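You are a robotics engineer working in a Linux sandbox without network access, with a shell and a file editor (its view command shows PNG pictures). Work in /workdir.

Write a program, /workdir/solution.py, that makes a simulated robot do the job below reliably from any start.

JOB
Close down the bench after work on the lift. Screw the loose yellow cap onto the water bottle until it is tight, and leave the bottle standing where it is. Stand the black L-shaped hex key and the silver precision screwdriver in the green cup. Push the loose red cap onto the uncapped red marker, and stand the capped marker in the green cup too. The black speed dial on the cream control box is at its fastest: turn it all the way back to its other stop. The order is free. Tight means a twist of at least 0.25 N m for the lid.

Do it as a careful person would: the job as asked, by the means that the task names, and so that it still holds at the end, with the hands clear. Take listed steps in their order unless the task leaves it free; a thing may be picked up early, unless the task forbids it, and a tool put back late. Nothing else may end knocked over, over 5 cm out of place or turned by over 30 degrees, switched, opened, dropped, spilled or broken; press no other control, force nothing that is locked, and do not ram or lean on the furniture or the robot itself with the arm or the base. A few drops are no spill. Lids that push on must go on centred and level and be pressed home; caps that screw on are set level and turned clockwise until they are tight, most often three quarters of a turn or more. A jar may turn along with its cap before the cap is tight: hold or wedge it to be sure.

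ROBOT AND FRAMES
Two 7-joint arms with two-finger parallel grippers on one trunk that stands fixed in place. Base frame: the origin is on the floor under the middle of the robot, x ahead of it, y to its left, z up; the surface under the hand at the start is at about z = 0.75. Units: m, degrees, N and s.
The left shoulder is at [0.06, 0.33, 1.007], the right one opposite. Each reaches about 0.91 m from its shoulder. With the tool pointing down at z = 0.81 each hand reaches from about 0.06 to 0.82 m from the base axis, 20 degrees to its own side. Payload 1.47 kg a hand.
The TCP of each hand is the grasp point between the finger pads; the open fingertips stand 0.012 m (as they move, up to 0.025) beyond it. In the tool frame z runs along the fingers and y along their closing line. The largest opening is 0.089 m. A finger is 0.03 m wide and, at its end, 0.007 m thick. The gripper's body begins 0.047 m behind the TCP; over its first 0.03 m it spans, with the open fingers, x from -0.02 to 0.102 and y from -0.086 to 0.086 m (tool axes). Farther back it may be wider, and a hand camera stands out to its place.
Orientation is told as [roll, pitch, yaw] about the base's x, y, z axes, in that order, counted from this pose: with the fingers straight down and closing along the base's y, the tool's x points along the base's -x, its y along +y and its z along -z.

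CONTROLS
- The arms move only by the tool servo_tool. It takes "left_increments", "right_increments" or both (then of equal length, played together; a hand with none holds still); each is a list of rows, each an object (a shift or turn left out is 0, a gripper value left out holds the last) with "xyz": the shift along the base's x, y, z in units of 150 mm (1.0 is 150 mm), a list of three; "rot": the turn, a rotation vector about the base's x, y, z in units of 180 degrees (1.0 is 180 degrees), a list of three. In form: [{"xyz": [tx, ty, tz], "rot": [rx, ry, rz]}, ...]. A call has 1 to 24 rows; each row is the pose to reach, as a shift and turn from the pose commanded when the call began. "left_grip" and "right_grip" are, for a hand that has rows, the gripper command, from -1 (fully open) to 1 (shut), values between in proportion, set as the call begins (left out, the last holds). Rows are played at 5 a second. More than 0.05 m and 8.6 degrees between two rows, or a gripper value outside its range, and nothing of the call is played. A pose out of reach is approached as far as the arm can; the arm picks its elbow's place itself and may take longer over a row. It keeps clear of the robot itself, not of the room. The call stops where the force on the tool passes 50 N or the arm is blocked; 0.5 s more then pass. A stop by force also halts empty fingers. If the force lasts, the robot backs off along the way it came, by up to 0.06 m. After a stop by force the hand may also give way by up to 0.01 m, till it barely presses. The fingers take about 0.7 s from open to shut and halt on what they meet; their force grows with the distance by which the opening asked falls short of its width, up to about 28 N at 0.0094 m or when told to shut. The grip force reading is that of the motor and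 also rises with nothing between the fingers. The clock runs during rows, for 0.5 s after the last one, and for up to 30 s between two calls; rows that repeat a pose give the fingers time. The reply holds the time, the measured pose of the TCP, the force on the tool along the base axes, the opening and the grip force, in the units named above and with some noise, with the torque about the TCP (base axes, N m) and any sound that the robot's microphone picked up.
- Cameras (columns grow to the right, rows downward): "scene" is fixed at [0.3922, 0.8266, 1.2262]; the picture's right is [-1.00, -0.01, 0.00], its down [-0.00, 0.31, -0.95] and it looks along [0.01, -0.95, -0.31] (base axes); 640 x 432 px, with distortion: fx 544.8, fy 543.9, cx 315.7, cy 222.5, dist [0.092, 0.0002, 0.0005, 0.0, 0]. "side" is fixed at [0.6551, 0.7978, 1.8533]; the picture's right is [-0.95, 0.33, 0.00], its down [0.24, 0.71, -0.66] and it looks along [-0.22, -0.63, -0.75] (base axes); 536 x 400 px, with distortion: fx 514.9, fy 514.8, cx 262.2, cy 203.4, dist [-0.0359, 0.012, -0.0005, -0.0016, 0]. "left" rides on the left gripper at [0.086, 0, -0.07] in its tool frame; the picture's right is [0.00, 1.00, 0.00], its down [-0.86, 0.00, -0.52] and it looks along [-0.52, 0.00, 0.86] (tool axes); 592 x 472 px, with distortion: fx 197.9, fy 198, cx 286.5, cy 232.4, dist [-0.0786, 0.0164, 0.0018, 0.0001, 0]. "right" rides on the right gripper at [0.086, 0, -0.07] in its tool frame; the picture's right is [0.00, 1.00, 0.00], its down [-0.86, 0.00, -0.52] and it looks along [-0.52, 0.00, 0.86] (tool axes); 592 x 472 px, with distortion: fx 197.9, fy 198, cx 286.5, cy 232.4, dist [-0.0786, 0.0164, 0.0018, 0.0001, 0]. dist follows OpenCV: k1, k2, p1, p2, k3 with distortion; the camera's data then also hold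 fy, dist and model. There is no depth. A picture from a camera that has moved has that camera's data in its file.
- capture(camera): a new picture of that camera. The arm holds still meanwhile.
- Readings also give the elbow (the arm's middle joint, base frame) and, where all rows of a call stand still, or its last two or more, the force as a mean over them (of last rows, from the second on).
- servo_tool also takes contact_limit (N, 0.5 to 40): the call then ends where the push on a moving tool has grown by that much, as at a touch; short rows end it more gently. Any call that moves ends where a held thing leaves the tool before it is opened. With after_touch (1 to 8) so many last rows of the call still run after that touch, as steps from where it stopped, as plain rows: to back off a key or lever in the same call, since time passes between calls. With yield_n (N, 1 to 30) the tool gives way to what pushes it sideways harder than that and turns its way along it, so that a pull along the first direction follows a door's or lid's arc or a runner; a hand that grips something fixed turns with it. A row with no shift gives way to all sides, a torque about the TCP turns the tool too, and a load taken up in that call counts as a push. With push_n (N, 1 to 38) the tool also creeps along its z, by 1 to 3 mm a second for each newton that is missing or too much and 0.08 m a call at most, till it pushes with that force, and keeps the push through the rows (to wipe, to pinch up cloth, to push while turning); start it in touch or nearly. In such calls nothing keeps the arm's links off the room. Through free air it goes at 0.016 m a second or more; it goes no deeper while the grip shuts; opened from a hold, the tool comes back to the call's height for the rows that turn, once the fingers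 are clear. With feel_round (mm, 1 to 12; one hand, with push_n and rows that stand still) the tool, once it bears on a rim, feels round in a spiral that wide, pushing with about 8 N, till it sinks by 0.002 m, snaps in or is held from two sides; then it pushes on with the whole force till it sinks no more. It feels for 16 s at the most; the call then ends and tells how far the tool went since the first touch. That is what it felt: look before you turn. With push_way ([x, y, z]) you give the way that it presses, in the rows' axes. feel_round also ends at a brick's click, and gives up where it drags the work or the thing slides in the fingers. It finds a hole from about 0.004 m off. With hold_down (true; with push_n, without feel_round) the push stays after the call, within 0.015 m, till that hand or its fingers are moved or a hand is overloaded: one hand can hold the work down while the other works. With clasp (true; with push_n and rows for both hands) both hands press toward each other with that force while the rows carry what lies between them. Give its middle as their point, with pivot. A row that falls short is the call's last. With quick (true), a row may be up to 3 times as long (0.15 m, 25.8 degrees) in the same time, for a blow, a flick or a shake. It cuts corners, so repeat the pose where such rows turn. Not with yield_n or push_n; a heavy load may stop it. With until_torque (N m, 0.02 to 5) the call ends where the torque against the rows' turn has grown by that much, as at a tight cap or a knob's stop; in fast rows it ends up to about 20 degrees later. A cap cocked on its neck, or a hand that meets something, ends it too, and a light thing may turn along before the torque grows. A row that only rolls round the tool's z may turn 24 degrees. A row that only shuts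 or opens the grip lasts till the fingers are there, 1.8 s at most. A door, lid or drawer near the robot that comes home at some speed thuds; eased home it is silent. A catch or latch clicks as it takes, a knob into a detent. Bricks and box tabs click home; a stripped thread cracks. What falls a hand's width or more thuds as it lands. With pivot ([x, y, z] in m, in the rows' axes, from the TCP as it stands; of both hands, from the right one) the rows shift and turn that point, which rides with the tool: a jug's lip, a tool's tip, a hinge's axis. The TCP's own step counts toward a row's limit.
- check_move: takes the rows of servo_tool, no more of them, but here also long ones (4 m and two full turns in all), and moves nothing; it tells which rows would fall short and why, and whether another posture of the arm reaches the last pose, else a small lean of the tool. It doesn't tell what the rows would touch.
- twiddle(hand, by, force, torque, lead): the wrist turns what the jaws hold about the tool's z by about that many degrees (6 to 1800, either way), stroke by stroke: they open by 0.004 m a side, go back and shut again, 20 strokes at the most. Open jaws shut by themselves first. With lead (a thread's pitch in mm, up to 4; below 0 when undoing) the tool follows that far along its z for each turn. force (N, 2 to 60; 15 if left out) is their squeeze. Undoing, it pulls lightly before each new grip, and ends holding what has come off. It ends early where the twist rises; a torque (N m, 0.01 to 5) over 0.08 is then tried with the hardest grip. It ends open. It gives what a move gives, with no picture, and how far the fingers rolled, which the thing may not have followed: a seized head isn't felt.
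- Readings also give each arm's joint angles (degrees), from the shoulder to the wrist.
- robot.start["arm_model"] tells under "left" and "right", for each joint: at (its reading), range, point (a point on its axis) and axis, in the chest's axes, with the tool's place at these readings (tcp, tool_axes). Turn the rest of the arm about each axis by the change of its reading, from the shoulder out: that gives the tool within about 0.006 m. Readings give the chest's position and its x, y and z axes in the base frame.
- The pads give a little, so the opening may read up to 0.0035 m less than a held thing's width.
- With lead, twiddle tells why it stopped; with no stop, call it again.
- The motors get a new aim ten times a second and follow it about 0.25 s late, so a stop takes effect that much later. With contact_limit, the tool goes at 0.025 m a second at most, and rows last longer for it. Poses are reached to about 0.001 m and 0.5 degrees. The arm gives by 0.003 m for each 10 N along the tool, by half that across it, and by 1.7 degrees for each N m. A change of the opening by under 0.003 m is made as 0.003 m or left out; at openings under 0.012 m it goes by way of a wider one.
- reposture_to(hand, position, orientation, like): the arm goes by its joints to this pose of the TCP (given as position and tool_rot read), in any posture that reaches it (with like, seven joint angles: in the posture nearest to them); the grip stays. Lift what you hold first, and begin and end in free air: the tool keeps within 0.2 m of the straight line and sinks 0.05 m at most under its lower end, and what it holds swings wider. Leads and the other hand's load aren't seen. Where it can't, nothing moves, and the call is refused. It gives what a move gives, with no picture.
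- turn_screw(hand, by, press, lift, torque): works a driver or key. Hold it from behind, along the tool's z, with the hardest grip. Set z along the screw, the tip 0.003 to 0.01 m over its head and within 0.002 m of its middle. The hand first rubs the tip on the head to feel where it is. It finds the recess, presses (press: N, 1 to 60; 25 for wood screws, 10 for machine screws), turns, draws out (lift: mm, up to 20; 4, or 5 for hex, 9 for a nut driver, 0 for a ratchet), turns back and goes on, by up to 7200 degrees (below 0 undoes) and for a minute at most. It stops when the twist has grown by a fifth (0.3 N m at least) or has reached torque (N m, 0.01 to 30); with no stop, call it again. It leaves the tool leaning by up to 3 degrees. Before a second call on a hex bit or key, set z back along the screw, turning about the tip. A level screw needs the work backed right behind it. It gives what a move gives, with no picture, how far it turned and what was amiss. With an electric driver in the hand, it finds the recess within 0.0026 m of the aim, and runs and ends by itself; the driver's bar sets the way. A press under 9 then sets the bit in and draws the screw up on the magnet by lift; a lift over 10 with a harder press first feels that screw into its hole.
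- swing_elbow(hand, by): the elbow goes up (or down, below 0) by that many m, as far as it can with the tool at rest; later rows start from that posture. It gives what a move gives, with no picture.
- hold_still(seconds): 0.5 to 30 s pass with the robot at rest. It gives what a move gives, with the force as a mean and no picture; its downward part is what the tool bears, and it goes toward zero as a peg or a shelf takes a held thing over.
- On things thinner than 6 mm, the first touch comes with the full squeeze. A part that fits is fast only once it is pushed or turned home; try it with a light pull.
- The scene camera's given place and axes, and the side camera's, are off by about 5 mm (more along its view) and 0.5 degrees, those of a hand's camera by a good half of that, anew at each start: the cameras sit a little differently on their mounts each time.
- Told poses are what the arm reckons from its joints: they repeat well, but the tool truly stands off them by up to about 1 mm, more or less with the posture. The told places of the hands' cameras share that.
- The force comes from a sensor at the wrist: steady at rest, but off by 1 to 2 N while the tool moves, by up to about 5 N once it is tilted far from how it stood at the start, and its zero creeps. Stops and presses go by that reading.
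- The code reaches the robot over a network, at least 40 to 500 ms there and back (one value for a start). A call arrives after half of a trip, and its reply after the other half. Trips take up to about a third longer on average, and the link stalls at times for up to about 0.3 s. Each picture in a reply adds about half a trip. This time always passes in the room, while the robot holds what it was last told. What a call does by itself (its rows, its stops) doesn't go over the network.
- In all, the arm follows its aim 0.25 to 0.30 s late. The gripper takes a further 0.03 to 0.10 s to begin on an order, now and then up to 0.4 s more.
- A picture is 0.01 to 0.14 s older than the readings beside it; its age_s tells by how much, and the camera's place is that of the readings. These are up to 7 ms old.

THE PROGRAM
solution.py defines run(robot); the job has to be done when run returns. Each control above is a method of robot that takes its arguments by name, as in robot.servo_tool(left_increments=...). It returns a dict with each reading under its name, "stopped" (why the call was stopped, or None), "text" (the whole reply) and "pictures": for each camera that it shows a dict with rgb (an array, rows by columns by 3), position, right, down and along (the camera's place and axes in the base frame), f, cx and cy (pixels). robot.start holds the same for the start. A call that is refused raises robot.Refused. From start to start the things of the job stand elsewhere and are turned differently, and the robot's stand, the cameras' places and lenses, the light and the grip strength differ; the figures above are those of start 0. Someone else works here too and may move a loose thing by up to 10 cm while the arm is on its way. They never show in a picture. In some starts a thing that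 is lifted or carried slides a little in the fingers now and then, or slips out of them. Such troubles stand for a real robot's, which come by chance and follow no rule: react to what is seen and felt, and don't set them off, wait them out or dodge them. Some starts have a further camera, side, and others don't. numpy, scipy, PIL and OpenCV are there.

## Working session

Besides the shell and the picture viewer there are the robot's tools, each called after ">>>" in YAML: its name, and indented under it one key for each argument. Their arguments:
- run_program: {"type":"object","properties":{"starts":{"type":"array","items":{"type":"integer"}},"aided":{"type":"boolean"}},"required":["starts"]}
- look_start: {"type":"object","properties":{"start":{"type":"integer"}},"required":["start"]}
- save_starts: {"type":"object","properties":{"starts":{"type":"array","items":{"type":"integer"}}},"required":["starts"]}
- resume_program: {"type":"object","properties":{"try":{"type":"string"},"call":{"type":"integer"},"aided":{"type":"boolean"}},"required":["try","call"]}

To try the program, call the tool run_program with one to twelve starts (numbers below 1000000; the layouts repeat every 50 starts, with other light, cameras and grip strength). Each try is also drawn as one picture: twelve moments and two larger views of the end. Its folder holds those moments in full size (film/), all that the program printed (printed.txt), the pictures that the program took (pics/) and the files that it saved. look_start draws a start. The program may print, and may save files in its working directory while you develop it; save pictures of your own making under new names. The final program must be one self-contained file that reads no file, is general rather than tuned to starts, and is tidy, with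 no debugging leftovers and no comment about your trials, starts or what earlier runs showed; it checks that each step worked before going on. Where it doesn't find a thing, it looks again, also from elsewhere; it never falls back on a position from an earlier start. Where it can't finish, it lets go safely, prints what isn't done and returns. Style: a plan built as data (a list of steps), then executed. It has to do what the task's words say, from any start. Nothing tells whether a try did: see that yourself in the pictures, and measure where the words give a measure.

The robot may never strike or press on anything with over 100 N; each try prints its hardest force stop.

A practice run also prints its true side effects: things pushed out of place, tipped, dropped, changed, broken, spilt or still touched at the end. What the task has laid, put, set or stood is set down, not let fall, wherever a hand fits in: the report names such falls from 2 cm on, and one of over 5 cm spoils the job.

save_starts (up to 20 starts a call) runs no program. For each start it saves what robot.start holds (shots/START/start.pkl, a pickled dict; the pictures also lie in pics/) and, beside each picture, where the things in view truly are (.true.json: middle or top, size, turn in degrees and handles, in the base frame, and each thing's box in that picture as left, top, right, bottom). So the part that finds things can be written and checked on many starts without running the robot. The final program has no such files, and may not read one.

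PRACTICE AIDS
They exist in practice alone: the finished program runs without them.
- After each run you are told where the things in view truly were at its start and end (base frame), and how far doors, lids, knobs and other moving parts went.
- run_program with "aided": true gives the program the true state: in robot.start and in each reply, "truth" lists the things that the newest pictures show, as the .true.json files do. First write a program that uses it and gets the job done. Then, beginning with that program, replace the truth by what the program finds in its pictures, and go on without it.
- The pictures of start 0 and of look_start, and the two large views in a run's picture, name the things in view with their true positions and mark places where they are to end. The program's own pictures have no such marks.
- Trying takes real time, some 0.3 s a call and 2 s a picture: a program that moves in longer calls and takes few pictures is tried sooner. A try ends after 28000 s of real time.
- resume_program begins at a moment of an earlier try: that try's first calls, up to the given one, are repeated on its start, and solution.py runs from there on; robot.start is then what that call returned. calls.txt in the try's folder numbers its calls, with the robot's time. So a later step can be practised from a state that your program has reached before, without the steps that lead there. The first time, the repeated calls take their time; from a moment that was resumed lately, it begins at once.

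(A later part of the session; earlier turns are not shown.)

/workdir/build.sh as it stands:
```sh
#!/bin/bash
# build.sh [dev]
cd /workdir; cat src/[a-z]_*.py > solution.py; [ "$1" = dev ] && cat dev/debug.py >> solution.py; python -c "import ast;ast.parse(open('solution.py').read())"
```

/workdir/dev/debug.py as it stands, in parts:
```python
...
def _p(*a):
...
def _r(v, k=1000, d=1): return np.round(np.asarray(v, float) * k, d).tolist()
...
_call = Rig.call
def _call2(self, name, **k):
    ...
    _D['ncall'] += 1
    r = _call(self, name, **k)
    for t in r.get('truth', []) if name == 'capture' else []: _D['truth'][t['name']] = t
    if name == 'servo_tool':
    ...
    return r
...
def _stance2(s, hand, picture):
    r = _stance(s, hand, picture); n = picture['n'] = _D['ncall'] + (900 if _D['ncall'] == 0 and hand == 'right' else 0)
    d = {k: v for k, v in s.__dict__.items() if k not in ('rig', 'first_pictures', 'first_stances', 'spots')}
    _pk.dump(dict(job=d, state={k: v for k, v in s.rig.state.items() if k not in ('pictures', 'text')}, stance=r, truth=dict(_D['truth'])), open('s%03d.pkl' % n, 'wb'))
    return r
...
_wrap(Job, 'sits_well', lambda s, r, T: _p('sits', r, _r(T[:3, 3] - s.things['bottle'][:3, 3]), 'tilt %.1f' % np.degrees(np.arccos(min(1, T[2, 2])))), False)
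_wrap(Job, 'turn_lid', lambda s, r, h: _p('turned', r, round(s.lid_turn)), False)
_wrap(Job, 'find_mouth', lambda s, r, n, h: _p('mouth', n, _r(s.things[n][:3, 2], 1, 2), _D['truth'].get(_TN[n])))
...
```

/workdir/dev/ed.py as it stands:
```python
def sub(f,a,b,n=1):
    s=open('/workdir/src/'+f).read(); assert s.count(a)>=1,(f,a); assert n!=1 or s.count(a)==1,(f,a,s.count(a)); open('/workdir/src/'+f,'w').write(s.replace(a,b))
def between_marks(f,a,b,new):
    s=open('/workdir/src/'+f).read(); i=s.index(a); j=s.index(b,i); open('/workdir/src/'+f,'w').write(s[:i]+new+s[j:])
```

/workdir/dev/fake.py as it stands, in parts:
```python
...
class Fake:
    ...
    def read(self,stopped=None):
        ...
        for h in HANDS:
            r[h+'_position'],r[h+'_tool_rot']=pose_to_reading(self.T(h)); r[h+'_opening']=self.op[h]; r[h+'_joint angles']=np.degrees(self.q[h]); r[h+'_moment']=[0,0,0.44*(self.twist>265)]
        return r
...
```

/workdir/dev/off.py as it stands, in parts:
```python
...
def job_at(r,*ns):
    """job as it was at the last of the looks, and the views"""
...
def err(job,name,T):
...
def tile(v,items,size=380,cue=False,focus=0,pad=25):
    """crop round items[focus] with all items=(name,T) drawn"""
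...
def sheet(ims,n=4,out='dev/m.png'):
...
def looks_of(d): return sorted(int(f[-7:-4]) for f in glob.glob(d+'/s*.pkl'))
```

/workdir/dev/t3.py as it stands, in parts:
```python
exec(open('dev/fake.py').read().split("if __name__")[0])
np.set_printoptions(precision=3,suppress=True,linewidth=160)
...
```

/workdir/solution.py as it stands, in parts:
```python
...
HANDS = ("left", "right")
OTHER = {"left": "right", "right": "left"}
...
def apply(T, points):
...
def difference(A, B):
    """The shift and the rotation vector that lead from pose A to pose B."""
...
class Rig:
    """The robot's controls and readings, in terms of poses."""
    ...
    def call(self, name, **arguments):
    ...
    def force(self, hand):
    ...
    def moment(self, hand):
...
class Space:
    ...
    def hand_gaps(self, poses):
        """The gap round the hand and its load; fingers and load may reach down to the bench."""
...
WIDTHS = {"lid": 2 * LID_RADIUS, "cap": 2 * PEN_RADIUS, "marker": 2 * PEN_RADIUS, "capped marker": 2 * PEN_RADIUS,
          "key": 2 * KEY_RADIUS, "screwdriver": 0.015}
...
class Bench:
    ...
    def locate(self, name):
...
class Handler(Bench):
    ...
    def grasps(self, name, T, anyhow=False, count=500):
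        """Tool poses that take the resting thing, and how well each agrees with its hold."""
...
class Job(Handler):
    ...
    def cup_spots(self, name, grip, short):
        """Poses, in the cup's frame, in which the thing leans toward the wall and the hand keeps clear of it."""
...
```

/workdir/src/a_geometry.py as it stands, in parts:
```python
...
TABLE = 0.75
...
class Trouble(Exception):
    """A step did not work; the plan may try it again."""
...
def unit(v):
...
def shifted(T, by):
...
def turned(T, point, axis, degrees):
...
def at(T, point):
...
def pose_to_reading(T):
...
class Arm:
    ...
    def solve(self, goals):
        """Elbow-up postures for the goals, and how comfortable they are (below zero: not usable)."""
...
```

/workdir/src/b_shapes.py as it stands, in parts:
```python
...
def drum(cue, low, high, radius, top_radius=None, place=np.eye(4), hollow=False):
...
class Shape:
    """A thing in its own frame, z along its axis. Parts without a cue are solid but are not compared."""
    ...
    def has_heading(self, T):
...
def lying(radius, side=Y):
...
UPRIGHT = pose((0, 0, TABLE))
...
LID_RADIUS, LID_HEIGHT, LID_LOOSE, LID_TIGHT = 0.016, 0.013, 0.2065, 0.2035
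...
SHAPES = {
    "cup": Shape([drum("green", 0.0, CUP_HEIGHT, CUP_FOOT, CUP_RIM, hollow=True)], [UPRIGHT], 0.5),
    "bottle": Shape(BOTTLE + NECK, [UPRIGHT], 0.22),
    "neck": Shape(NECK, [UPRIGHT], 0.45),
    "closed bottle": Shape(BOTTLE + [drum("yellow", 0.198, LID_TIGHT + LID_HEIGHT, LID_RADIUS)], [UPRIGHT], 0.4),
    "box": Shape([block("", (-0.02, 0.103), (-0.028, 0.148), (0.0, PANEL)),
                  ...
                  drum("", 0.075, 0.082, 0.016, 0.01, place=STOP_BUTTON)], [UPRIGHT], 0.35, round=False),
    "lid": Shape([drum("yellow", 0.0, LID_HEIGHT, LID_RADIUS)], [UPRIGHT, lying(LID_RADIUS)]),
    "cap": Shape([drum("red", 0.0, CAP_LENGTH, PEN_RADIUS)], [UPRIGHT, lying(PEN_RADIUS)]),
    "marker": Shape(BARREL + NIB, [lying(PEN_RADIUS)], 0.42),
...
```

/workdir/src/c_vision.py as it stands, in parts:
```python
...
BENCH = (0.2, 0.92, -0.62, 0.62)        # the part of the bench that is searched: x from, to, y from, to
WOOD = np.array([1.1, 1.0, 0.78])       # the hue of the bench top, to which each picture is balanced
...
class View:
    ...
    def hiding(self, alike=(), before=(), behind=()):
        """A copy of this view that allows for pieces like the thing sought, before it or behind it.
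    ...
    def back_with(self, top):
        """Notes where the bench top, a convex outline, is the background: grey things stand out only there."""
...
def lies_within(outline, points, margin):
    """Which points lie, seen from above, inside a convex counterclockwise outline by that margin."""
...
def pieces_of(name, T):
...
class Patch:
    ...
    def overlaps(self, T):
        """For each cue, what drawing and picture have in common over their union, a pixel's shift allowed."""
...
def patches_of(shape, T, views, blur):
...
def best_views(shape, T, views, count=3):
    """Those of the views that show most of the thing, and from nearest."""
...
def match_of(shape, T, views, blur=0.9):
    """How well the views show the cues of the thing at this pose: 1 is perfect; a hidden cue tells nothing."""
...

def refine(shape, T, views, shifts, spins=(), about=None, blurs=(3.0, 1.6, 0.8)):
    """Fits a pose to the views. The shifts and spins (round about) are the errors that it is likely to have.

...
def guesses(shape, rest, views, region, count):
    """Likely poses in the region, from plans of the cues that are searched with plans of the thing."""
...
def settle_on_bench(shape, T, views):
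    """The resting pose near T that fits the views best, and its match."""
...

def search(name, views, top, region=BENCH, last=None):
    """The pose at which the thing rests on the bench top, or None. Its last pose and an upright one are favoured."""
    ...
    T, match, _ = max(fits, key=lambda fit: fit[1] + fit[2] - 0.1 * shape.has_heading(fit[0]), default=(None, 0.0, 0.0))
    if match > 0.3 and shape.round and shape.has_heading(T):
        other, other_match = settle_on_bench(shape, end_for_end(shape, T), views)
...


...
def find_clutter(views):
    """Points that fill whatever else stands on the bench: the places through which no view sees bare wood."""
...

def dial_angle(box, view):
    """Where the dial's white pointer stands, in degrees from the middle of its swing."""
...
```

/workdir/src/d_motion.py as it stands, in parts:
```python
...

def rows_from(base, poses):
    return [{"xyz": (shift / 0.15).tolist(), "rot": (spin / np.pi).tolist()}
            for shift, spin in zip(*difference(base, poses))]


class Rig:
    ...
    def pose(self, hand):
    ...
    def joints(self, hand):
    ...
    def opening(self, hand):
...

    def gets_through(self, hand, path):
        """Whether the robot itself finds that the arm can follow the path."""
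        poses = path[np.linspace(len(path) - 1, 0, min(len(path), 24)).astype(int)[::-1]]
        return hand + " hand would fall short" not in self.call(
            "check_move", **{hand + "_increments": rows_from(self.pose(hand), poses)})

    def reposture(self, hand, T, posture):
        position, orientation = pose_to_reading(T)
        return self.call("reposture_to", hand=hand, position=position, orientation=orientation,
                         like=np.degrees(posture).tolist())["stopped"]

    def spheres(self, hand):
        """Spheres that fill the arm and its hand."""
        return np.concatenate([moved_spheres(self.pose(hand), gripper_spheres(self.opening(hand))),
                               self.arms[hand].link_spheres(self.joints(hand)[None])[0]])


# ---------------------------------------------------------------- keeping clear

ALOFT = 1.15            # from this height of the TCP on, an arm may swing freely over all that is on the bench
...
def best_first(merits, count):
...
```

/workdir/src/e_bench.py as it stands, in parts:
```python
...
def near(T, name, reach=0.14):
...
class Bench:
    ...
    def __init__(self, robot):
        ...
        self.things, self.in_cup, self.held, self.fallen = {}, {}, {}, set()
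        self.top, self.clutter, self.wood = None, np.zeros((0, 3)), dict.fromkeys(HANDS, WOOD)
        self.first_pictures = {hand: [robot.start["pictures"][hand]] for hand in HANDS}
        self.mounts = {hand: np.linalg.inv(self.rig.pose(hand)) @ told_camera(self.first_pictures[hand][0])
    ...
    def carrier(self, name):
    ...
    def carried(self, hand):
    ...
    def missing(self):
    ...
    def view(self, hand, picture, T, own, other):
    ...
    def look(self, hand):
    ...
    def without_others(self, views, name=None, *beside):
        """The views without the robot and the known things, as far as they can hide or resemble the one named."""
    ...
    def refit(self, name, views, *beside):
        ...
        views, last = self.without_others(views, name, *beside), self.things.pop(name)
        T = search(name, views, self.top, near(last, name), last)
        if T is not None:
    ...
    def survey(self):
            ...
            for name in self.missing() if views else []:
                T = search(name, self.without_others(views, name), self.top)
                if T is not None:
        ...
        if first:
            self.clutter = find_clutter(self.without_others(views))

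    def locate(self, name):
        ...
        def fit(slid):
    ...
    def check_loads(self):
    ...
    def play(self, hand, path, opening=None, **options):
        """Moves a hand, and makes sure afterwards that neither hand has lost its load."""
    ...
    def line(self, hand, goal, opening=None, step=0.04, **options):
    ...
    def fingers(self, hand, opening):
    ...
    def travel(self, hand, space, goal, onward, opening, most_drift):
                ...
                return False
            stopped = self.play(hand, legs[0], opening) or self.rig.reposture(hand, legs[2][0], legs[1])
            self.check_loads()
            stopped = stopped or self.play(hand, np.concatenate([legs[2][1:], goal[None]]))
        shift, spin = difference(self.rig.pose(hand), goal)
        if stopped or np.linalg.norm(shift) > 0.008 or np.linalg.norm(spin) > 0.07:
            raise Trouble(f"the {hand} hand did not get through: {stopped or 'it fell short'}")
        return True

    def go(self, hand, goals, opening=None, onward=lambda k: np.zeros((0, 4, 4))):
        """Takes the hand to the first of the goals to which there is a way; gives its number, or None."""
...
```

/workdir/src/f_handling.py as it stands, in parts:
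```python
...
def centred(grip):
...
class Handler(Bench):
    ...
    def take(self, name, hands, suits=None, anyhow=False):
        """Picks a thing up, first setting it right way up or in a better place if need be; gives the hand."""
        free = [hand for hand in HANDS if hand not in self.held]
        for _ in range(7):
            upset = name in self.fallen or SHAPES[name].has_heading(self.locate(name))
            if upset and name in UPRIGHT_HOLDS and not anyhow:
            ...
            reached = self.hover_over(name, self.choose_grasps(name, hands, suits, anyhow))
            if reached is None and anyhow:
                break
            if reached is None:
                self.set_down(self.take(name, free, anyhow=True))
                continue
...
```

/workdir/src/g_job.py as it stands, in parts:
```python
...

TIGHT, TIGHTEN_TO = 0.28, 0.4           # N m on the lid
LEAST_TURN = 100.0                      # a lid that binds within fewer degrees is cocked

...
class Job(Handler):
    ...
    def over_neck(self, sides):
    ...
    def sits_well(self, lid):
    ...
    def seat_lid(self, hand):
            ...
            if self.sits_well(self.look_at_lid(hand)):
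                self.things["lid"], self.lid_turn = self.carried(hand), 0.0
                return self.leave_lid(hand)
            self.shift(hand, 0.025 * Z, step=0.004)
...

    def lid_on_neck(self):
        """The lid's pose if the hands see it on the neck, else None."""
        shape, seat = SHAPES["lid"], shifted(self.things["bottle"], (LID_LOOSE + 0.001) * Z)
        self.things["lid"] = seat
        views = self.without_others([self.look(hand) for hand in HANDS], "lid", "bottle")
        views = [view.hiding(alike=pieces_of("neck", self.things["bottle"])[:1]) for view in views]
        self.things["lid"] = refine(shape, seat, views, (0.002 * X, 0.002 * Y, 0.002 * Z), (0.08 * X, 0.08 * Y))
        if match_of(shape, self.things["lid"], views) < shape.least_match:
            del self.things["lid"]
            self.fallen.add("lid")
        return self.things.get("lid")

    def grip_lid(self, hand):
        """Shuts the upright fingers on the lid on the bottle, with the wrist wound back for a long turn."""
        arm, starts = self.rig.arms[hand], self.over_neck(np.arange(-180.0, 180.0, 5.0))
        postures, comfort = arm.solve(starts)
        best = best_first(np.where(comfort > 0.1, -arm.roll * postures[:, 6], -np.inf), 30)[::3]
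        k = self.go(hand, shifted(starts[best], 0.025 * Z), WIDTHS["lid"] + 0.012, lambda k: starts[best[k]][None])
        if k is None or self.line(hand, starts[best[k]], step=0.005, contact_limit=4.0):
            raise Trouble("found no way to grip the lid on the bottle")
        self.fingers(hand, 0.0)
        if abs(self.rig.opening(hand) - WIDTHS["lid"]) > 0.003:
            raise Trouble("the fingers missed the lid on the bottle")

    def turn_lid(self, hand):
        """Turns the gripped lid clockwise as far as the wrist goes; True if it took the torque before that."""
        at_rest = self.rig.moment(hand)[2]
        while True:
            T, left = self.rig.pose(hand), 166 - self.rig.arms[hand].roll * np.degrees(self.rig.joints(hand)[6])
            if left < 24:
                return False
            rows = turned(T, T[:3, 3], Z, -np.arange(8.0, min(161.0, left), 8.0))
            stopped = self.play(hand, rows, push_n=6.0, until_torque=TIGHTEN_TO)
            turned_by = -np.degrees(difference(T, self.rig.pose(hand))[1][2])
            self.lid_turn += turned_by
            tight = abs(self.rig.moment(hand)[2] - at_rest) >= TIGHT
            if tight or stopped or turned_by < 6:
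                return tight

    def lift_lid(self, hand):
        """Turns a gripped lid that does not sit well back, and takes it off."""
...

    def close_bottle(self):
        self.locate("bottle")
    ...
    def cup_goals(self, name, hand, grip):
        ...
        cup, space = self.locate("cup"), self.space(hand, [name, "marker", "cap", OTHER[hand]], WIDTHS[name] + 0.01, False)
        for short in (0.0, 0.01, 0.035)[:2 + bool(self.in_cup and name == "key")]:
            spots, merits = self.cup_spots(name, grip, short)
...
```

```bash
cd /workdir && cat > dev/t1.py <<'EOF'
exec(open('dev/off.py').read())
ims=[]
for r,ns in (('020_start4',(58,59)),('020_start2',(74,75)),('020_start5',(55,56)),('020_start3',(57,58))):
    job,vs=job_at(r,*ns)
    t=job.truth['lid']; Tt=pose(np.array(t['centre'])-0.0065*Z)
    shape, seat = SHAPES["lid"], shifted(job.things["bottle"], (LID_LOOSE + 0.001) * Z)
    job.things['lid']=seat
    views = job.without_others(vs, "lid", "bottle")
    views = [view.hiding(alike=pieces_of("neck", job.things["bottle"])[:1]) for view in views]
    T=refine(shape, seat, views, (0.002 * X, 0.002 * Y, 0.002 * Z), (0.08 * X, 0.08 * Y))
    for v in views: ims+=[tile(v,[('lid',T),('lid',Tt)],size=300,pad=30),tile(v,[('lid',T)],size=300,pad=30,cue=True)]
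    print(r,[round(np.degrees(np.arccos(refine(shape, seat, [v], (0.002 * X, 0.002 * Y, 0.002 * Z), (0.08 * X, 0.08 * Y))[2,2])),1) for v in views],match_of(shape,T,views))
sheet(ims,4)
EOF
python dev/t1.py
```

```text
020_start4 [np.float64(7.3), np.float64(3.5)] 0.6933551903406936
020_start2 [np.float64(18.2), np.float64(2.2)] 0.7654685524426385
020_start5 [np.float64(2.2), np.float64(6.9)] 0.8221266055669624
020_start3 [np.float64(2.0), np.float64(3.2)] 0.7907388372088912
```

View /workdir/dev/m.png

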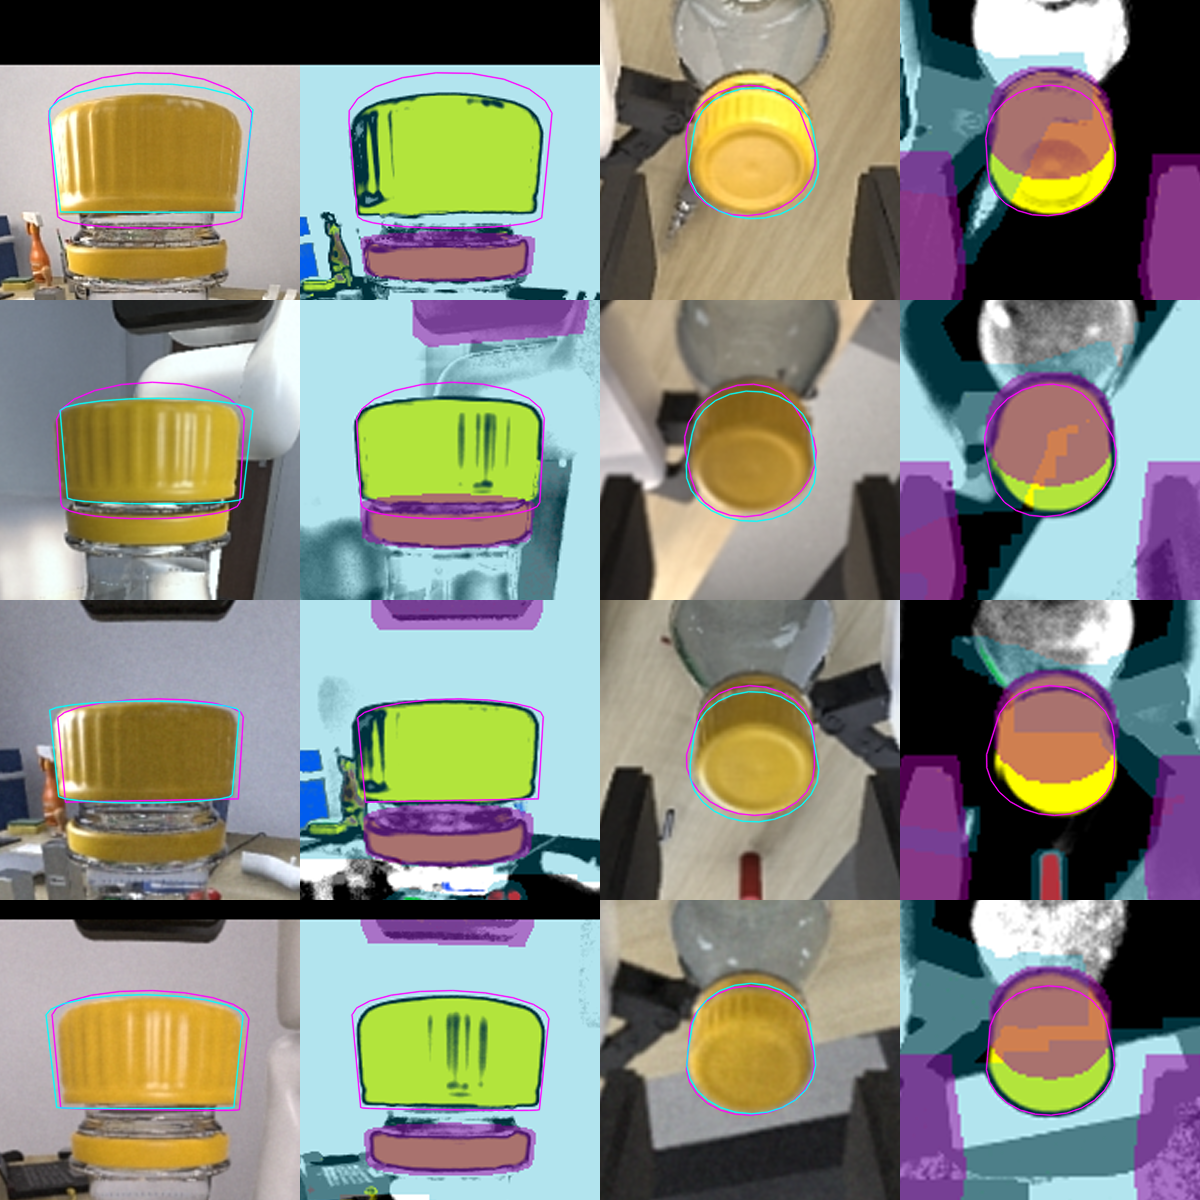

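```bash
cd /workdir && cat > dev/t1.py <<'EOF'
exec(open('dev/off.py').read())
np.set_printoptions(precision=3,suppress=True,linewidth=160)
job,vs=job_at('020_start5',275)
print(job.in_cup.keys(), {k:(apply(T,SHAPES[k].outline).max(0), T[:3,3], T[:3,2]) for k,T in job.in_cup.items()})
name='screwdriver'; T=job.things[name]
poses,m=job.grasps(name,T)
for hand in HANDS:
  for k in np.argsort(-m)[:3]:
    grip=np.linalg.inv(poses[k])@T
    cup, space = job.locate("cup"), job.space(hand, [name, "marker", "cap", OTHER[hand]], WIDTHS[name] + 0.01, False)
    for short in (0,0.01,0.035):
        spots,merits=job.cup_spots(name,grip,short); goals=cup@spots@np.linalg.inv(grip)
        g=space.hand_gaps(goals) if len(goals) else np.zeros(1)
        print(hand,short,len(spots),'gap max %.4f'%g.max(),(g>0.004).sum(),np.isfinite(space.merits(goals)).sum() if len(goals) else 0)
EOF
python dev/t1.py
cat src/[a-z]_*.py > solution.py && cat >> solution.py <<'EOF'

def run(robot):
    rig = Rig(robot); h='right'
    print(rig.moment(h), rig.moment('left'))
    T=rig.pose(h)
    for k in range(14):
        B=rig.pose(h)
        r=rig.call('servo_tool',right_increments=[{'rot':[0,0,-1.5/180]}]*3)
        print(k,round(-np.degrees(difference(T,rig.pose(h))[1][2]),1),rig.moment(h),rig.moment('left'),rig.force(h),r['stopped'],r.get('heard'))
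EOF
```

```text
dict_keys(['key', 'capped marker']) {'key': (array([0.02 , 0.002, 0.103]), array([ 0.019, -0.001,  0.085]), array([-0.463, -0.134, -0.876])), 'capped marker': (array([0.007, 0.017, 0.139]), array([-0.002,  0.008,  0.004]), array([-0.087, -0.021,  0.996]))}
left 0 960 gap max 0.0024 0 0
left 0.01 960 gap max 0.0026 0 0
left 0.035 960 gap max 0.0213 166 69
left 0 960 gap max 0.0024 0 0
left 0.01 960 gap max 0.0030 0 0
left 0.035 960 gap max 0.0240 233 109
left 0 960 gap max 0.0029 0 0
left 0.01 960 gap max 0.0026 0 0
left 0.035 960 gap max 0.0214 202 86
right 0 960 gap max 0.0019 0 0
right 0.01 960 gap max 0.0028 0 0
right 0.035 960 gap max 0.0216 180 80
right 0 960 gap max 0.0024 0 0
right 0.01 960 gap max 0.0032 0 0
right 0.035 960 gap max 0.0245 248 102
right 0 960 gap max 0.0027 0 0
right 0.01 960 gap max 0.0027 0 0
right 0.035 960 gap max 0.0231 240 80
```

>>> resume_program:
  try: "020_start2"
  call: 71

```text
start 2: the program ran to its end; ended at 134 s after 14 calls; force stops 0; side effects: water is still touched; water/cap is still touched; picture: runs/021_start2/film.png
truly, at the start (base frame, m): water bottle middle [0.382, -0.077, 0.856], turned 35.0 degrees; hex key middle [0.475, 0.398, 0.752], turned -35.0 degrees; plastic cup middle [0.567, 0.241, 0.8], turned -118.0 degrees; permanent marker middle [0.449, 0.1, 0.759], turned -90.0 degrees; precision screwdriver middle [0.486, -0.105, 0.759], turned 73.0 degrees; speed dial middle [0.742, 0.097, 0.804], turned to 70.0 degrees (shut 0.0, open 70.0); marker cap middle [0.37, 0.261, 0.773], turned -90.0 degrees
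truly, at the end (base frame, m): water bottle middle [0.382, -0.077, 0.857], turned 30.0 degrees; hex key middle [0.475, 0.398, 0.752], turned -35.0 degrees; plastic cup middle [0.567, 0.241, 0.8], turned -118.0 degrees; permanent marker middle [0.449, 0.1, 0.759], turned -90.0 degrees; precision screwdriver middle [0.486, -0.105, 0.759], turned 73.0 degrees; speed dial middle [0.742, 0.097, 0.804], turned to 70.0 degrees (shut 0.0, open 70.0); lid middle [0.382, -0.077, 0.96], turned 40.0 degrees; usb stick middle [0.614, -0.017, 0.754], turned -20.0 degrees; marker cap middle [0.37, 0.261, 0.773], turned -90.0 degrees; probe button middle [0.741, 0.14, 0.798], slid to -0.0 (shut 0.0, open 0.003); down button middle [0.738, 0.173, 0.798], slid to -0.0 (shut 0.0, open 0.003); cycle button middle [0.77, 0.143, 0.798], slid to -0.0 (shut 0.0, open 0.003)
truly, parts that move: speed dial turns from 0 (shut) to 70 (open) degrees: 70 at the start, 70 to 70 on the way, 70 at the end; power switch turns from 0 (shut) to 20 (open) degrees: 20 at the start, 20 to 20 on the way, 20 at the end; down button slides from 0 (shut) to 3 (open) mm: -0 at the start, -0 to -0 on the way, -0 at the end; probe button slides from 0 (shut) to 3 (open) mm: -0 at the start, -0 to -0 on the way, -0 at the end; up button slides from 0 (shut) to 3 (open) mm: -0 at the start, -0 to -0 on the way, -0 at the end; ctrl key slides from 0 (shut) to 2 (open) mm: -0 at the start, -0 to -0 on the way, -0 at the end; backtick key slides from 0 (shut) to 2 (open) mm: -0 at the start, -0 to -0 on the way, -0 at the end; tab key slides from 0 (shut) to 2 (open) mm: -0 at the start, -0 to -0 on the way, -0 at the end
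[-0.01 -0.03 -0.25] [-0.02 -0.02  0.15]
0 1.1 [ 0.04 -0.03  0.07] [-0.01  0.03 -0.14] [-0.4 -0.1 -0.1] None None
1 2.0 [ 0.02 -0.03  0.4 ] [ 0.03 -0.01 -0.46] [-0.5 -0.1  0.1] None None
2 3.3 [0.02 0.01 0.45] [ 0.06 -0.06 -0.51] [-0.2 -0.3 -0.2] None None
3 4.8 [ 0.   -0.05  0.46] [ 0.04 -0.03 -0.53] [-0.4 -0.2  0.1] None None
4 6.3 [ 0.   -0.05  0.45] [ 0.05 -0.01 -0.51] [-1.2 -0.3  0.2] None None
5 7.8 [ 0.03 -0.03  0.49] [ 0.09 -0.01 -0.56] [-0.4  0.   0. ] None None
6 9.2 [ 0.03 -0.01  0.51] [ 0.07  0.02 -0.6 ] [0.  0.3 0. ] None None
7 10.6 [ 0.08 -0.05  0.6 ] [ 0.12  0.04 -0.69] [ 0.2  1.3 -0.1] None None
8 12.1 [ 0.02 -0.01  0.6 ] [ 0.04  0.01 -0.69] [ 0.3  0.  -0.2] None None
9 13.5 [ 0.02 -0.01  0.61] [ 0.04  0.04 -0.69] [ 0.2  0.3 -0.1] None None
10 15.0 [ 0.05 -0.03  0.6 ] [ 0.02  0.05 -0.7 ] [ 0.2 -0.1  0.1] None None
11 16.7 [-0.01 -0.01  0.57] [ 0.05  0.03 -0.66] [0.2 0.5 0. ] None None
12 18.0 [0.   0.01 0.56] [ 0.04  0.04 -0.64] [0.5 0.2 0.1] None None
13 19.9 [0.  0.  0.5] [ 0.07  0.   -0.58] [0.6 0.3 0. ] None None
```

```bash
cd /workdir && cat > dev/t1.py <<'EOF'
exec(open('dev/off.py').read())
import matplotlib; matplotlib.use('Agg')
EOF
cat > dev/t1.py <<'EOF'
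exec(open('dev/off.py').read())
ns=[n for n in looks_of('runs/020_start2') if n<=18 or n==900]; print(ns)
job,vs=job_at('020_start2',*ns[:-1]); 
j2,_=job_at('020_start2',23)
c=j2.clutter
im=np.zeros((400,640,3),np.uint8)
for p in c[np.argsort(c[:,2])]:
    cv2.circle(im,(int(320-p[1]*400),int(400-p[0]*400)),1,(0,int(255*(p[2]-TABLE)/0.22),255-int(255*(p[2]-TABLE)/0.22)),-1)
cv2.polylines(im,[np.array([(320-y*400,400-x*400) for x,y in j2.top],np.int32)],True,(255,255,255))
pics=[cv2.resize(v.rgb[...,::-1].astype(np.uint8),(500,400)) for v in vs if v.camera[1,3]<0]
cv2.imwrite('dev/m.png',np.hstack([im]+pics))
for n in (111,126,129,142):
    job,(v,)=job_at('020_start2',n)
    T=job.things.get('lid'); 
    if T is None: continue
    vv=job.without_others([v],'lid'); print(n,T[:3,3],settle_on_bench(SHAPES['lid'],T,vv)[1])
EOF
python dev/t1.py
```

```text
[0, 6, 12, 15, 18, 900]
111 [ 0.51612924 -0.50712494  0.766     ] 0.1911816612053627
126 [ 0.52171168 -0.52079854  0.766     ] 0.2038097866425754
129 [ 0.42991062 -0.56093705  0.75      ] 0.37697320629455494
142 [ 0.43980637 -0.54826599  0.766     ] 0.7195795273921524
```

View /workdir/dev/m.png

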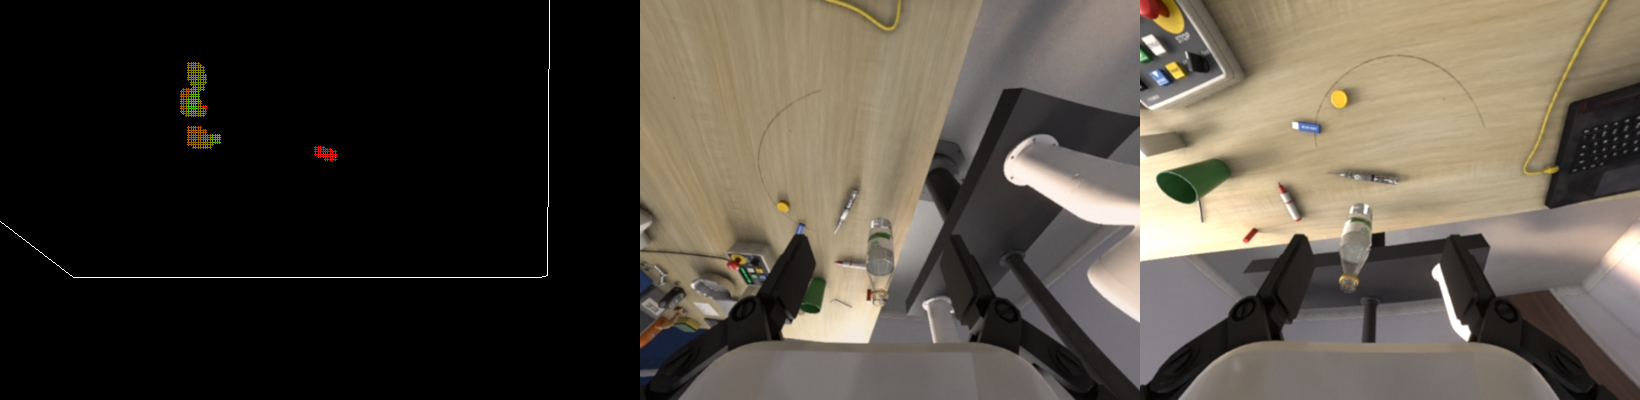

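```bash
cd /workdir && python - <<'EOF'
exec(open('dev/ed.py').read())
sub('b_shapes.py','''    "lid": Shape([drum("yellow", 0.0, LID_HEIGHT, LID_RADIUS)], [UPRIGHT, lying(LID_RADIUS)]),
''','''    "lid": Shape([drum("yellow", 0.0, 0.0105, 0.0157), drum("yellow", 0.0105, LID_HEIGHT, 0.0157, 0.0138)],
                 [UPRIGHT, lying(LID_RADIUS)]),
''')
between_marks('c_vision.py','def search(','    if match > 0.3 and shape.round','''def search(name, views, top, earlier, region=BENCH, last=None):
    """The pose at which the thing rests on the bench top, or None. Its last pose and an upright one are favoured.

    What the earlier views show as well was there when the thing was not, and only resembles it.
    """
    shape = SHAPES[name]
    fits = [] if last is None else [(*settle_on_bench(shape, last, views), 0.06)]
    for rest in shape.rests if not fits or fits[0][1] < 0.7 else []:
        starts = [T for T in guesses(shape, rest, views, region, 8) if lies_within(top, at(T, shape.middle), 0.0)]
        starts.sort(key=lambda T: -match_of(shape, T, best_views(shape, T, views), 1.5))
        fits += [(*settle_on_bench(shape, T, views), 0.0) for T in starts[:4 - len(shape.rests)]]
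    fits = [fit for fit in fits if fit[2] or not is_there(shape, fit[0], earlier, 0.45 * fit[1])]
    T, match, _ = max(fits, key=lambda fit: fit[1] + fit[2] - 0.1 * shape.has_heading(fit[0]), default=(None, 0.0, 0.0))
''')
sub('c_vision.py','''def refine(shape''','''def is_there(shape, T, views, least):
    """Whether one of the views has the thing's place in plain sight, and its cues there."""
    return any(patch.shares.min() > 0.5 and patch.overlaps(T).min() > least
               for patch in patches_of(shape, T, views, 1.6))


def refine(shape''')
sub('c_vision.py','''def dial_angle(''','''def fence_of(top):
    """Points over the left and right ends of the bare bench top, beyond which anything may stand."""
    feet = np.concatenate([np.linspace(a, b, 2 + int(np.linalg.norm(b - a) / 0.012))
                           for a, b in zip(top, np.roll(top, -1, 0)) if abs(b - a)[0] > 0.5 * abs(b - a)[1]])
    feet = np.pad(feet[(abs(feet[:, 1]) > 0.5) & (feet[:, 0] < BENCH[1])], ((0, 0), (0, 1)))
    return np.concatenate([feet + (TABLE + height) * Z for height in np.arange(0.0, 0.25, 0.012)])


def dial_angle(''')
sub('e_bench.py','''        self.top, self.clutter, self.wood = None, np.zeros((0, 3)), dict.fromkeys(HANDS, WOOD)
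''','''        self.top, self.clutter, self.earlier, self.wood = None, np.zeros((0, 3)), [], dict.fromkeys(HANDS, WOOD)
''')
sub('e_bench.py','self.top, near(last, name), last)','self.top, self.earlier, near(last, name), last)',2)
sub('e_bench.py','self.without_others(views, name), self.top)','self.without_others(views, name), self.top, self.earlier)')
sub('e_bench.py','''            self.clutter = find_clutter(self.without_others(views))
''','''            views = self.without_others(views)
            self.clutter = np.concatenate([find_clutter(views), fence_of(self.top)])
            known = [piece for name, T in self.things.items() for piece in pieces_of(name, T)]
            self.earlier = [view.hiding(alike=known) for view in views[:6]] if not self.missing() else []
''')
between_marks('d_motion.py','    def gets_through(','    def spheres(','''    def gets_through(self, hand, path):
        """Whether the robot itself finds that the arm can follow the path."""
        shifts, spins = difference(self.pose(hand), path)
        for k in range(1, len(path)):
            spins[k] += 2 * np.pi * unit(spins[k]) * np.round((spins[k - 1] - spins[k]) @ unit(spins[k]) / (2 * np.pi))
        picks = np.linspace(len(path) - 1, 0, min(len(path), 24)).astype(int)[::-1]
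        reply = self.call("check_move", **{hand + "_increments": rows_of(shifts[picks], spins[picks])})
        return hand + " hand would fall short" not in reply

    def reposture(self, hand, T, posture):
        """Swings the arm into the posture; False if the robot finds no way there."""
        position, orientation = pose_to_reading(T)
        try:
            return not self.call("reposture_to", hand=hand, position=position, orientation=orientation,
                                 like=np.degrees(posture).tolist())["stopped"]
        except Trouble:
            return False

''')
sub('d_motion.py','''def rows_from(base, poses):
    return [{"xyz": (shift / 0.15).tolist(), "rot": (spin / np.pi).tolist()}
            for shift, spin in zip(*difference(base, poses))]
''','''def rows_of(shifts, spins):
    return [{"xyz": (shift / 0.15).tolist(), "rot": (spin / np.pi).tolist()} for shift, spin in zip(shifts, spins)]
''')
sub('d_motion.py','rows_from(base, poses)','rows_of(*difference(base, poses))')
sub('e_bench.py','''            stopped = self.play(hand, legs[0], opening) or self.rig.reposture(hand, legs[2][0], legs[1])
            self.check_loads()
            stopped = stopped or self.play(hand, np.concatenate([legs[2][1:], goal[None]]))
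''','''            stopped = self.play(hand, legs[0], opening)
            swung = not stopped and self.rig.reposture(hand, legs[2][0], legs[1])
            self.check_loads()
            if not stopped and not (swung and self.rig.gets_through(hand, np.concatenate([legs[2], onward]))):
                return False
            stopped = stopped or self.play(hand, legs[2])
''')
sub('f_handling.py','''        free = [hand for hand in HANDS if hand not in self.held]
        for _ in range(7):
''','''        free, moves = [hand for hand in HANDS if hand not in self.held], 0
        for _ in range(7):
''')
sub('f_handling.py','''            if reached is None and anyhow:
                break
            if reached is None:
''','''            if reached is None and (anyhow or moves == 2):
                break
            if reached is None:
                moves += 1
''')
sub('g_job.py','''[:2 + bool(self.in_cup and name == "key")]:''','''[:2 + any(WIDTHS[other] > WIDTHS[name] for other in self.in_cup)]:''')
between_marks('g_job.py','    def lid_on_neck(','    def close_bottle(','''    def lid_on_neck(self):
        """The lid's pose if the hands see it on the neck, else None."""
        shape, seat = SHAPES["lid"], shifted(self.things["bottle"], LID_LOOSE * Z)
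        self.things["lid"] = seat
        views = self.without_others([self.look(hand) for hand in HANDS], "lid", "bottle")
        views = [view.hiding(alike=pieces_of("neck", self.things["bottle"])[:1]) for view in views]
        sight = unit(self.rig.pose(self.holder)[:3, 2] * (1, 1, 0))
        self.things["lid"] = refine(shape, seat, views, (0.002 * X, 0.002 * Y, 0.002 * Z), [0.08 * sight])
        if match_of(shape, self.things["lid"], views) < shape.least_match:
            del self.things["lid"]
            self.fallen.add("lid")
        return self.things.get("lid")

    def grip_lid(self, hand):
        """Shuts the upright fingers on the lid, with the wrist wound back; gives the twist that is read with none."""
        arm, starts = self.rig.arms[hand], self.over_neck(np.arange(-180.0, 180.0, 5.0))
        postures, comfort = arm.solve(starts)
        best = best_first(np.where(comfort > 0.1, -arm.roll * postures[:, 6], -np.inf), 30)[::3]
        k = self.go(hand, shifted(starts[best], 0.025 * Z), WIDTHS["lid"] + 0.012, lambda k: starts[best[k]][None])
        if k is None or self.line(hand, starts[best[k]], step=0.005, contact_limit=4.0):
            raise Trouble("found no way to grip the lid on the bottle")
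        at_rest = self.rig.moment(hand)[2]
        self.fingers(hand, 0.0)
        if abs(self.rig.opening(hand) - WIDTHS["lid"]) > 0.003:
            raise Trouble("the fingers missed the lid on the bottle")
        return at_rest

    def twist_lid(self, hand, angles, **options):
        T = self.rig.pose(hand)
        stopped = self.play(hand, turned(T, T[:3, 3], Z, -np.asarray(angles)), **options)
        self.lid_turn -= np.degrees(difference(T, self.rig.pose(hand))[1][2])
        return stopped

    def turn_lid(self, hand, at_rest):
        """Turns the gripped lid clockwise as far as the wrist goes; True if it took the torque before that.

        A stop by torque lets the hand spring back, so the last degrees go in steps, each with the twist read.
        """
        def room():
            return 168 - self.rig.arms[hand].roll * np.degrees(self.rig.joints(hand)[6])

        for _ in range(3):
            if room() < 24:
                return False
            if self.twist_lid(hand, np.arange(8.0, min(161.0, room() - 4), 8.0), push_n=6.0, until_torque=SNUG):
                break
        twists = [0.0]
        while twists[-1] < TIGHTEN_TO and len(twists) < 20 and room() > 0:
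            self.twist_lid(hand, [2.0] * 3)
            twists.append(self.rig.moment(hand)[2] - at_rest)
        return twists[-1] >= TIGHT

    def lift_lid(self, hand):
        """Turns a gripped lid that does not sit well back, and takes it off unless its thread holds it."""
        if 0 < self.lid_turn < LEAST_TURN:
            self.twist_lid(hand, -np.arange(8.0, self.lid_turn + 16, 8.0))
        T = self.rig.pose(hand)
        if self.shift(hand, 0.012 * Z, step=0.001, contact_limit=3.0):
            self.line(hand, T, step=0.002)
            return self.leave_lid(hand)
        self.held[hand] = "lid", centred(np.linalg.inv(T) @ self.things.pop("lid"))
        self.shift(hand, 0.015 * Z)

    def screw_lid(self, hand):
        """Seats the lid if need be and turns it, stroke by stroke, until it is tight."""
        for _ in range(6):
            if self.carrier("lid"):
                self.seat_lid(hand)
            if self.lid_on_neck() is None:
                raise Trouble("the lid is not on the neck")
            well = self.lid_turn > LEAST_TURN or self.sits_well(self.things["lid"])
            at_rest = self.grip_lid(hand)
            tight = well and self.turn_lid(hand, at_rest)
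            if not well or (tight and self.lid_turn < LEAST_TURN) or (not tight and self.lid_turn > 800):
                self.lift_lid(hand)
                continue
            self.leave_lid(hand)
            if tight:
                return
        raise Trouble("the lid does not get tight")

''')
sub('g_job.py','''TIGHT, TIGHTEN_TO = 0.28, 0.4           # N m on the lid''','''SNUG, TIGHT, TIGHTEN_TO = 0.2, 0.3, 0.4     # N m on the lid''')
sub('g_job.py','''LEAST_TURN = 100.0                      # a lid''','''LEAST_TURN = 100.0                          # a lid''')
s=open('dev/debug.py').read()
s=s.replace("lambda s, r, h: _p('turned', r, round(s.lid_turn))","lambda s, r, h, a: _p('turned', r, round(s.lid_turn), 'twist %.2f' % (s.rig.moment(h)[2] - a))")
s=s.replace("'first_stances', 'spots')","'first_stances', 'spots', 'earlier')")
s=s.replace("    r = _call(self, name, **k)\n","""    try: r = _call(self, name, **k)
    except Trouble as e:
        _p('  . REFUSED', e, k.get('hand') and (np.degrees(self.joints(k['hand'])).round().tolist(), np.round(k['like']).tolist(), _r(self.pose(k['hand'])[:3, 3], 1000, 0), _r(k['position'], 1000, 0))); raise
""")
open('dev/debug.py','w').write(s)
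s=open('dev/fake.py').read()
s=s.replace("0.44*(self.twist>265)]","0.44*(self.twist>265)*(self.op[h]<0.04)]")
open('dev/fake.py','w').write(s)
EOF
cat > dev/t1.py <<'EOF'
exec(open('dev/off.py').read())
job,vs=job_at('020_start2',0,900,6,12,15,18); j2,_=job_at('020_start2',23); job.things=j2.things; job.top=j2.top
for v in vs: v.back_with(job.top)
views=job.without_others(vs); known=[p for n,T in job.things.items() for p in pieces_of(n,T)]
earlier=[v.hiding(alike=known) for v in views]
print(len(fence_of(job.top)),fence_of(job.top).min(0),fence_of(job.top).max(0))
for n in (102,111,126,129,135,142):
    job,(v,)=job_at('020_start2',n); job.things.pop('lid',0)
    vv=job.without_others([v],'lid')
    print(n,[None if T is None else T[:3,3].round(3) for T in (search('lid',vv,job.top,e) for e in ([],earlier))])
for r,ns in (('020_start4',(58,59)),('020_start2',(74,75)),('020_start5',(55,56)),('020_start3',(57,58))):
    job,vs=job_at(r,*ns); it=iter(vs); job.look=lambda h:next(it); T=job.lid_on_neck(); print(r,err(job,'lid',T),np.degrees(np.arccos(T[2,2])).round(1))
EOF
python dev/t1.py; timeout 200 python dev/fake.py "[5]"
```

```text
2520 [ 0.30500001 -0.57418032  0.75      ] [0.91732562 0.89348835 0.99      ]
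102 [array([0.345, 0.317, 0.766]), array([0.345, 0.317, 0.766])]
111 [None, None]
126 [array([ 0.43 , -0.562,  0.75 ]), None]
129 [array([ 0.439, -0.549,  0.766]), None]
135 [array([ 0.439, -0.552,  0.75 ]), None]
142 [array([ 0.426, -0.55 ,  0.766]), None]
020_start4 [1.1, -0.2, 0.3] 0.2
020_start2 [0.3, -1.1, 0.5] 0.3
020_start5 [1.4, -0.7, 0.3] 1.0
020_start3 [-1.1, 0.5, 0.4] 0.5
5 43s 120c 1141r 1j lid:r0/40 hold:l21 + dial:l19,3 dial:r25,5 key:r42/15 cup:r33/9 scre:r35/36 cup:r45/4 mark:r9/24 cap:l0/40 cup:l5/14
```

```bash
cd /workdir && python - <<'EOF'
exec(open('dev/ed.py').read())
sub('g_job.py','''        self.held[hand] = "lid", centred(np.linalg.inv(T) @ self.things.pop("lid"))
''','''        self.held[hand], self.lid_turn = ("lid", centred(np.linalg.inv(T) @ self.things.pop("lid"))), 0.0
''')
sub('g_job.py','''                self.things["lid"], self.lid_turn = self.carried(hand), 0.0
''','''                self.things["lid"] = self.carried(hand)
''')
EOF
./build.sh dev
```

```text
(no output)
```

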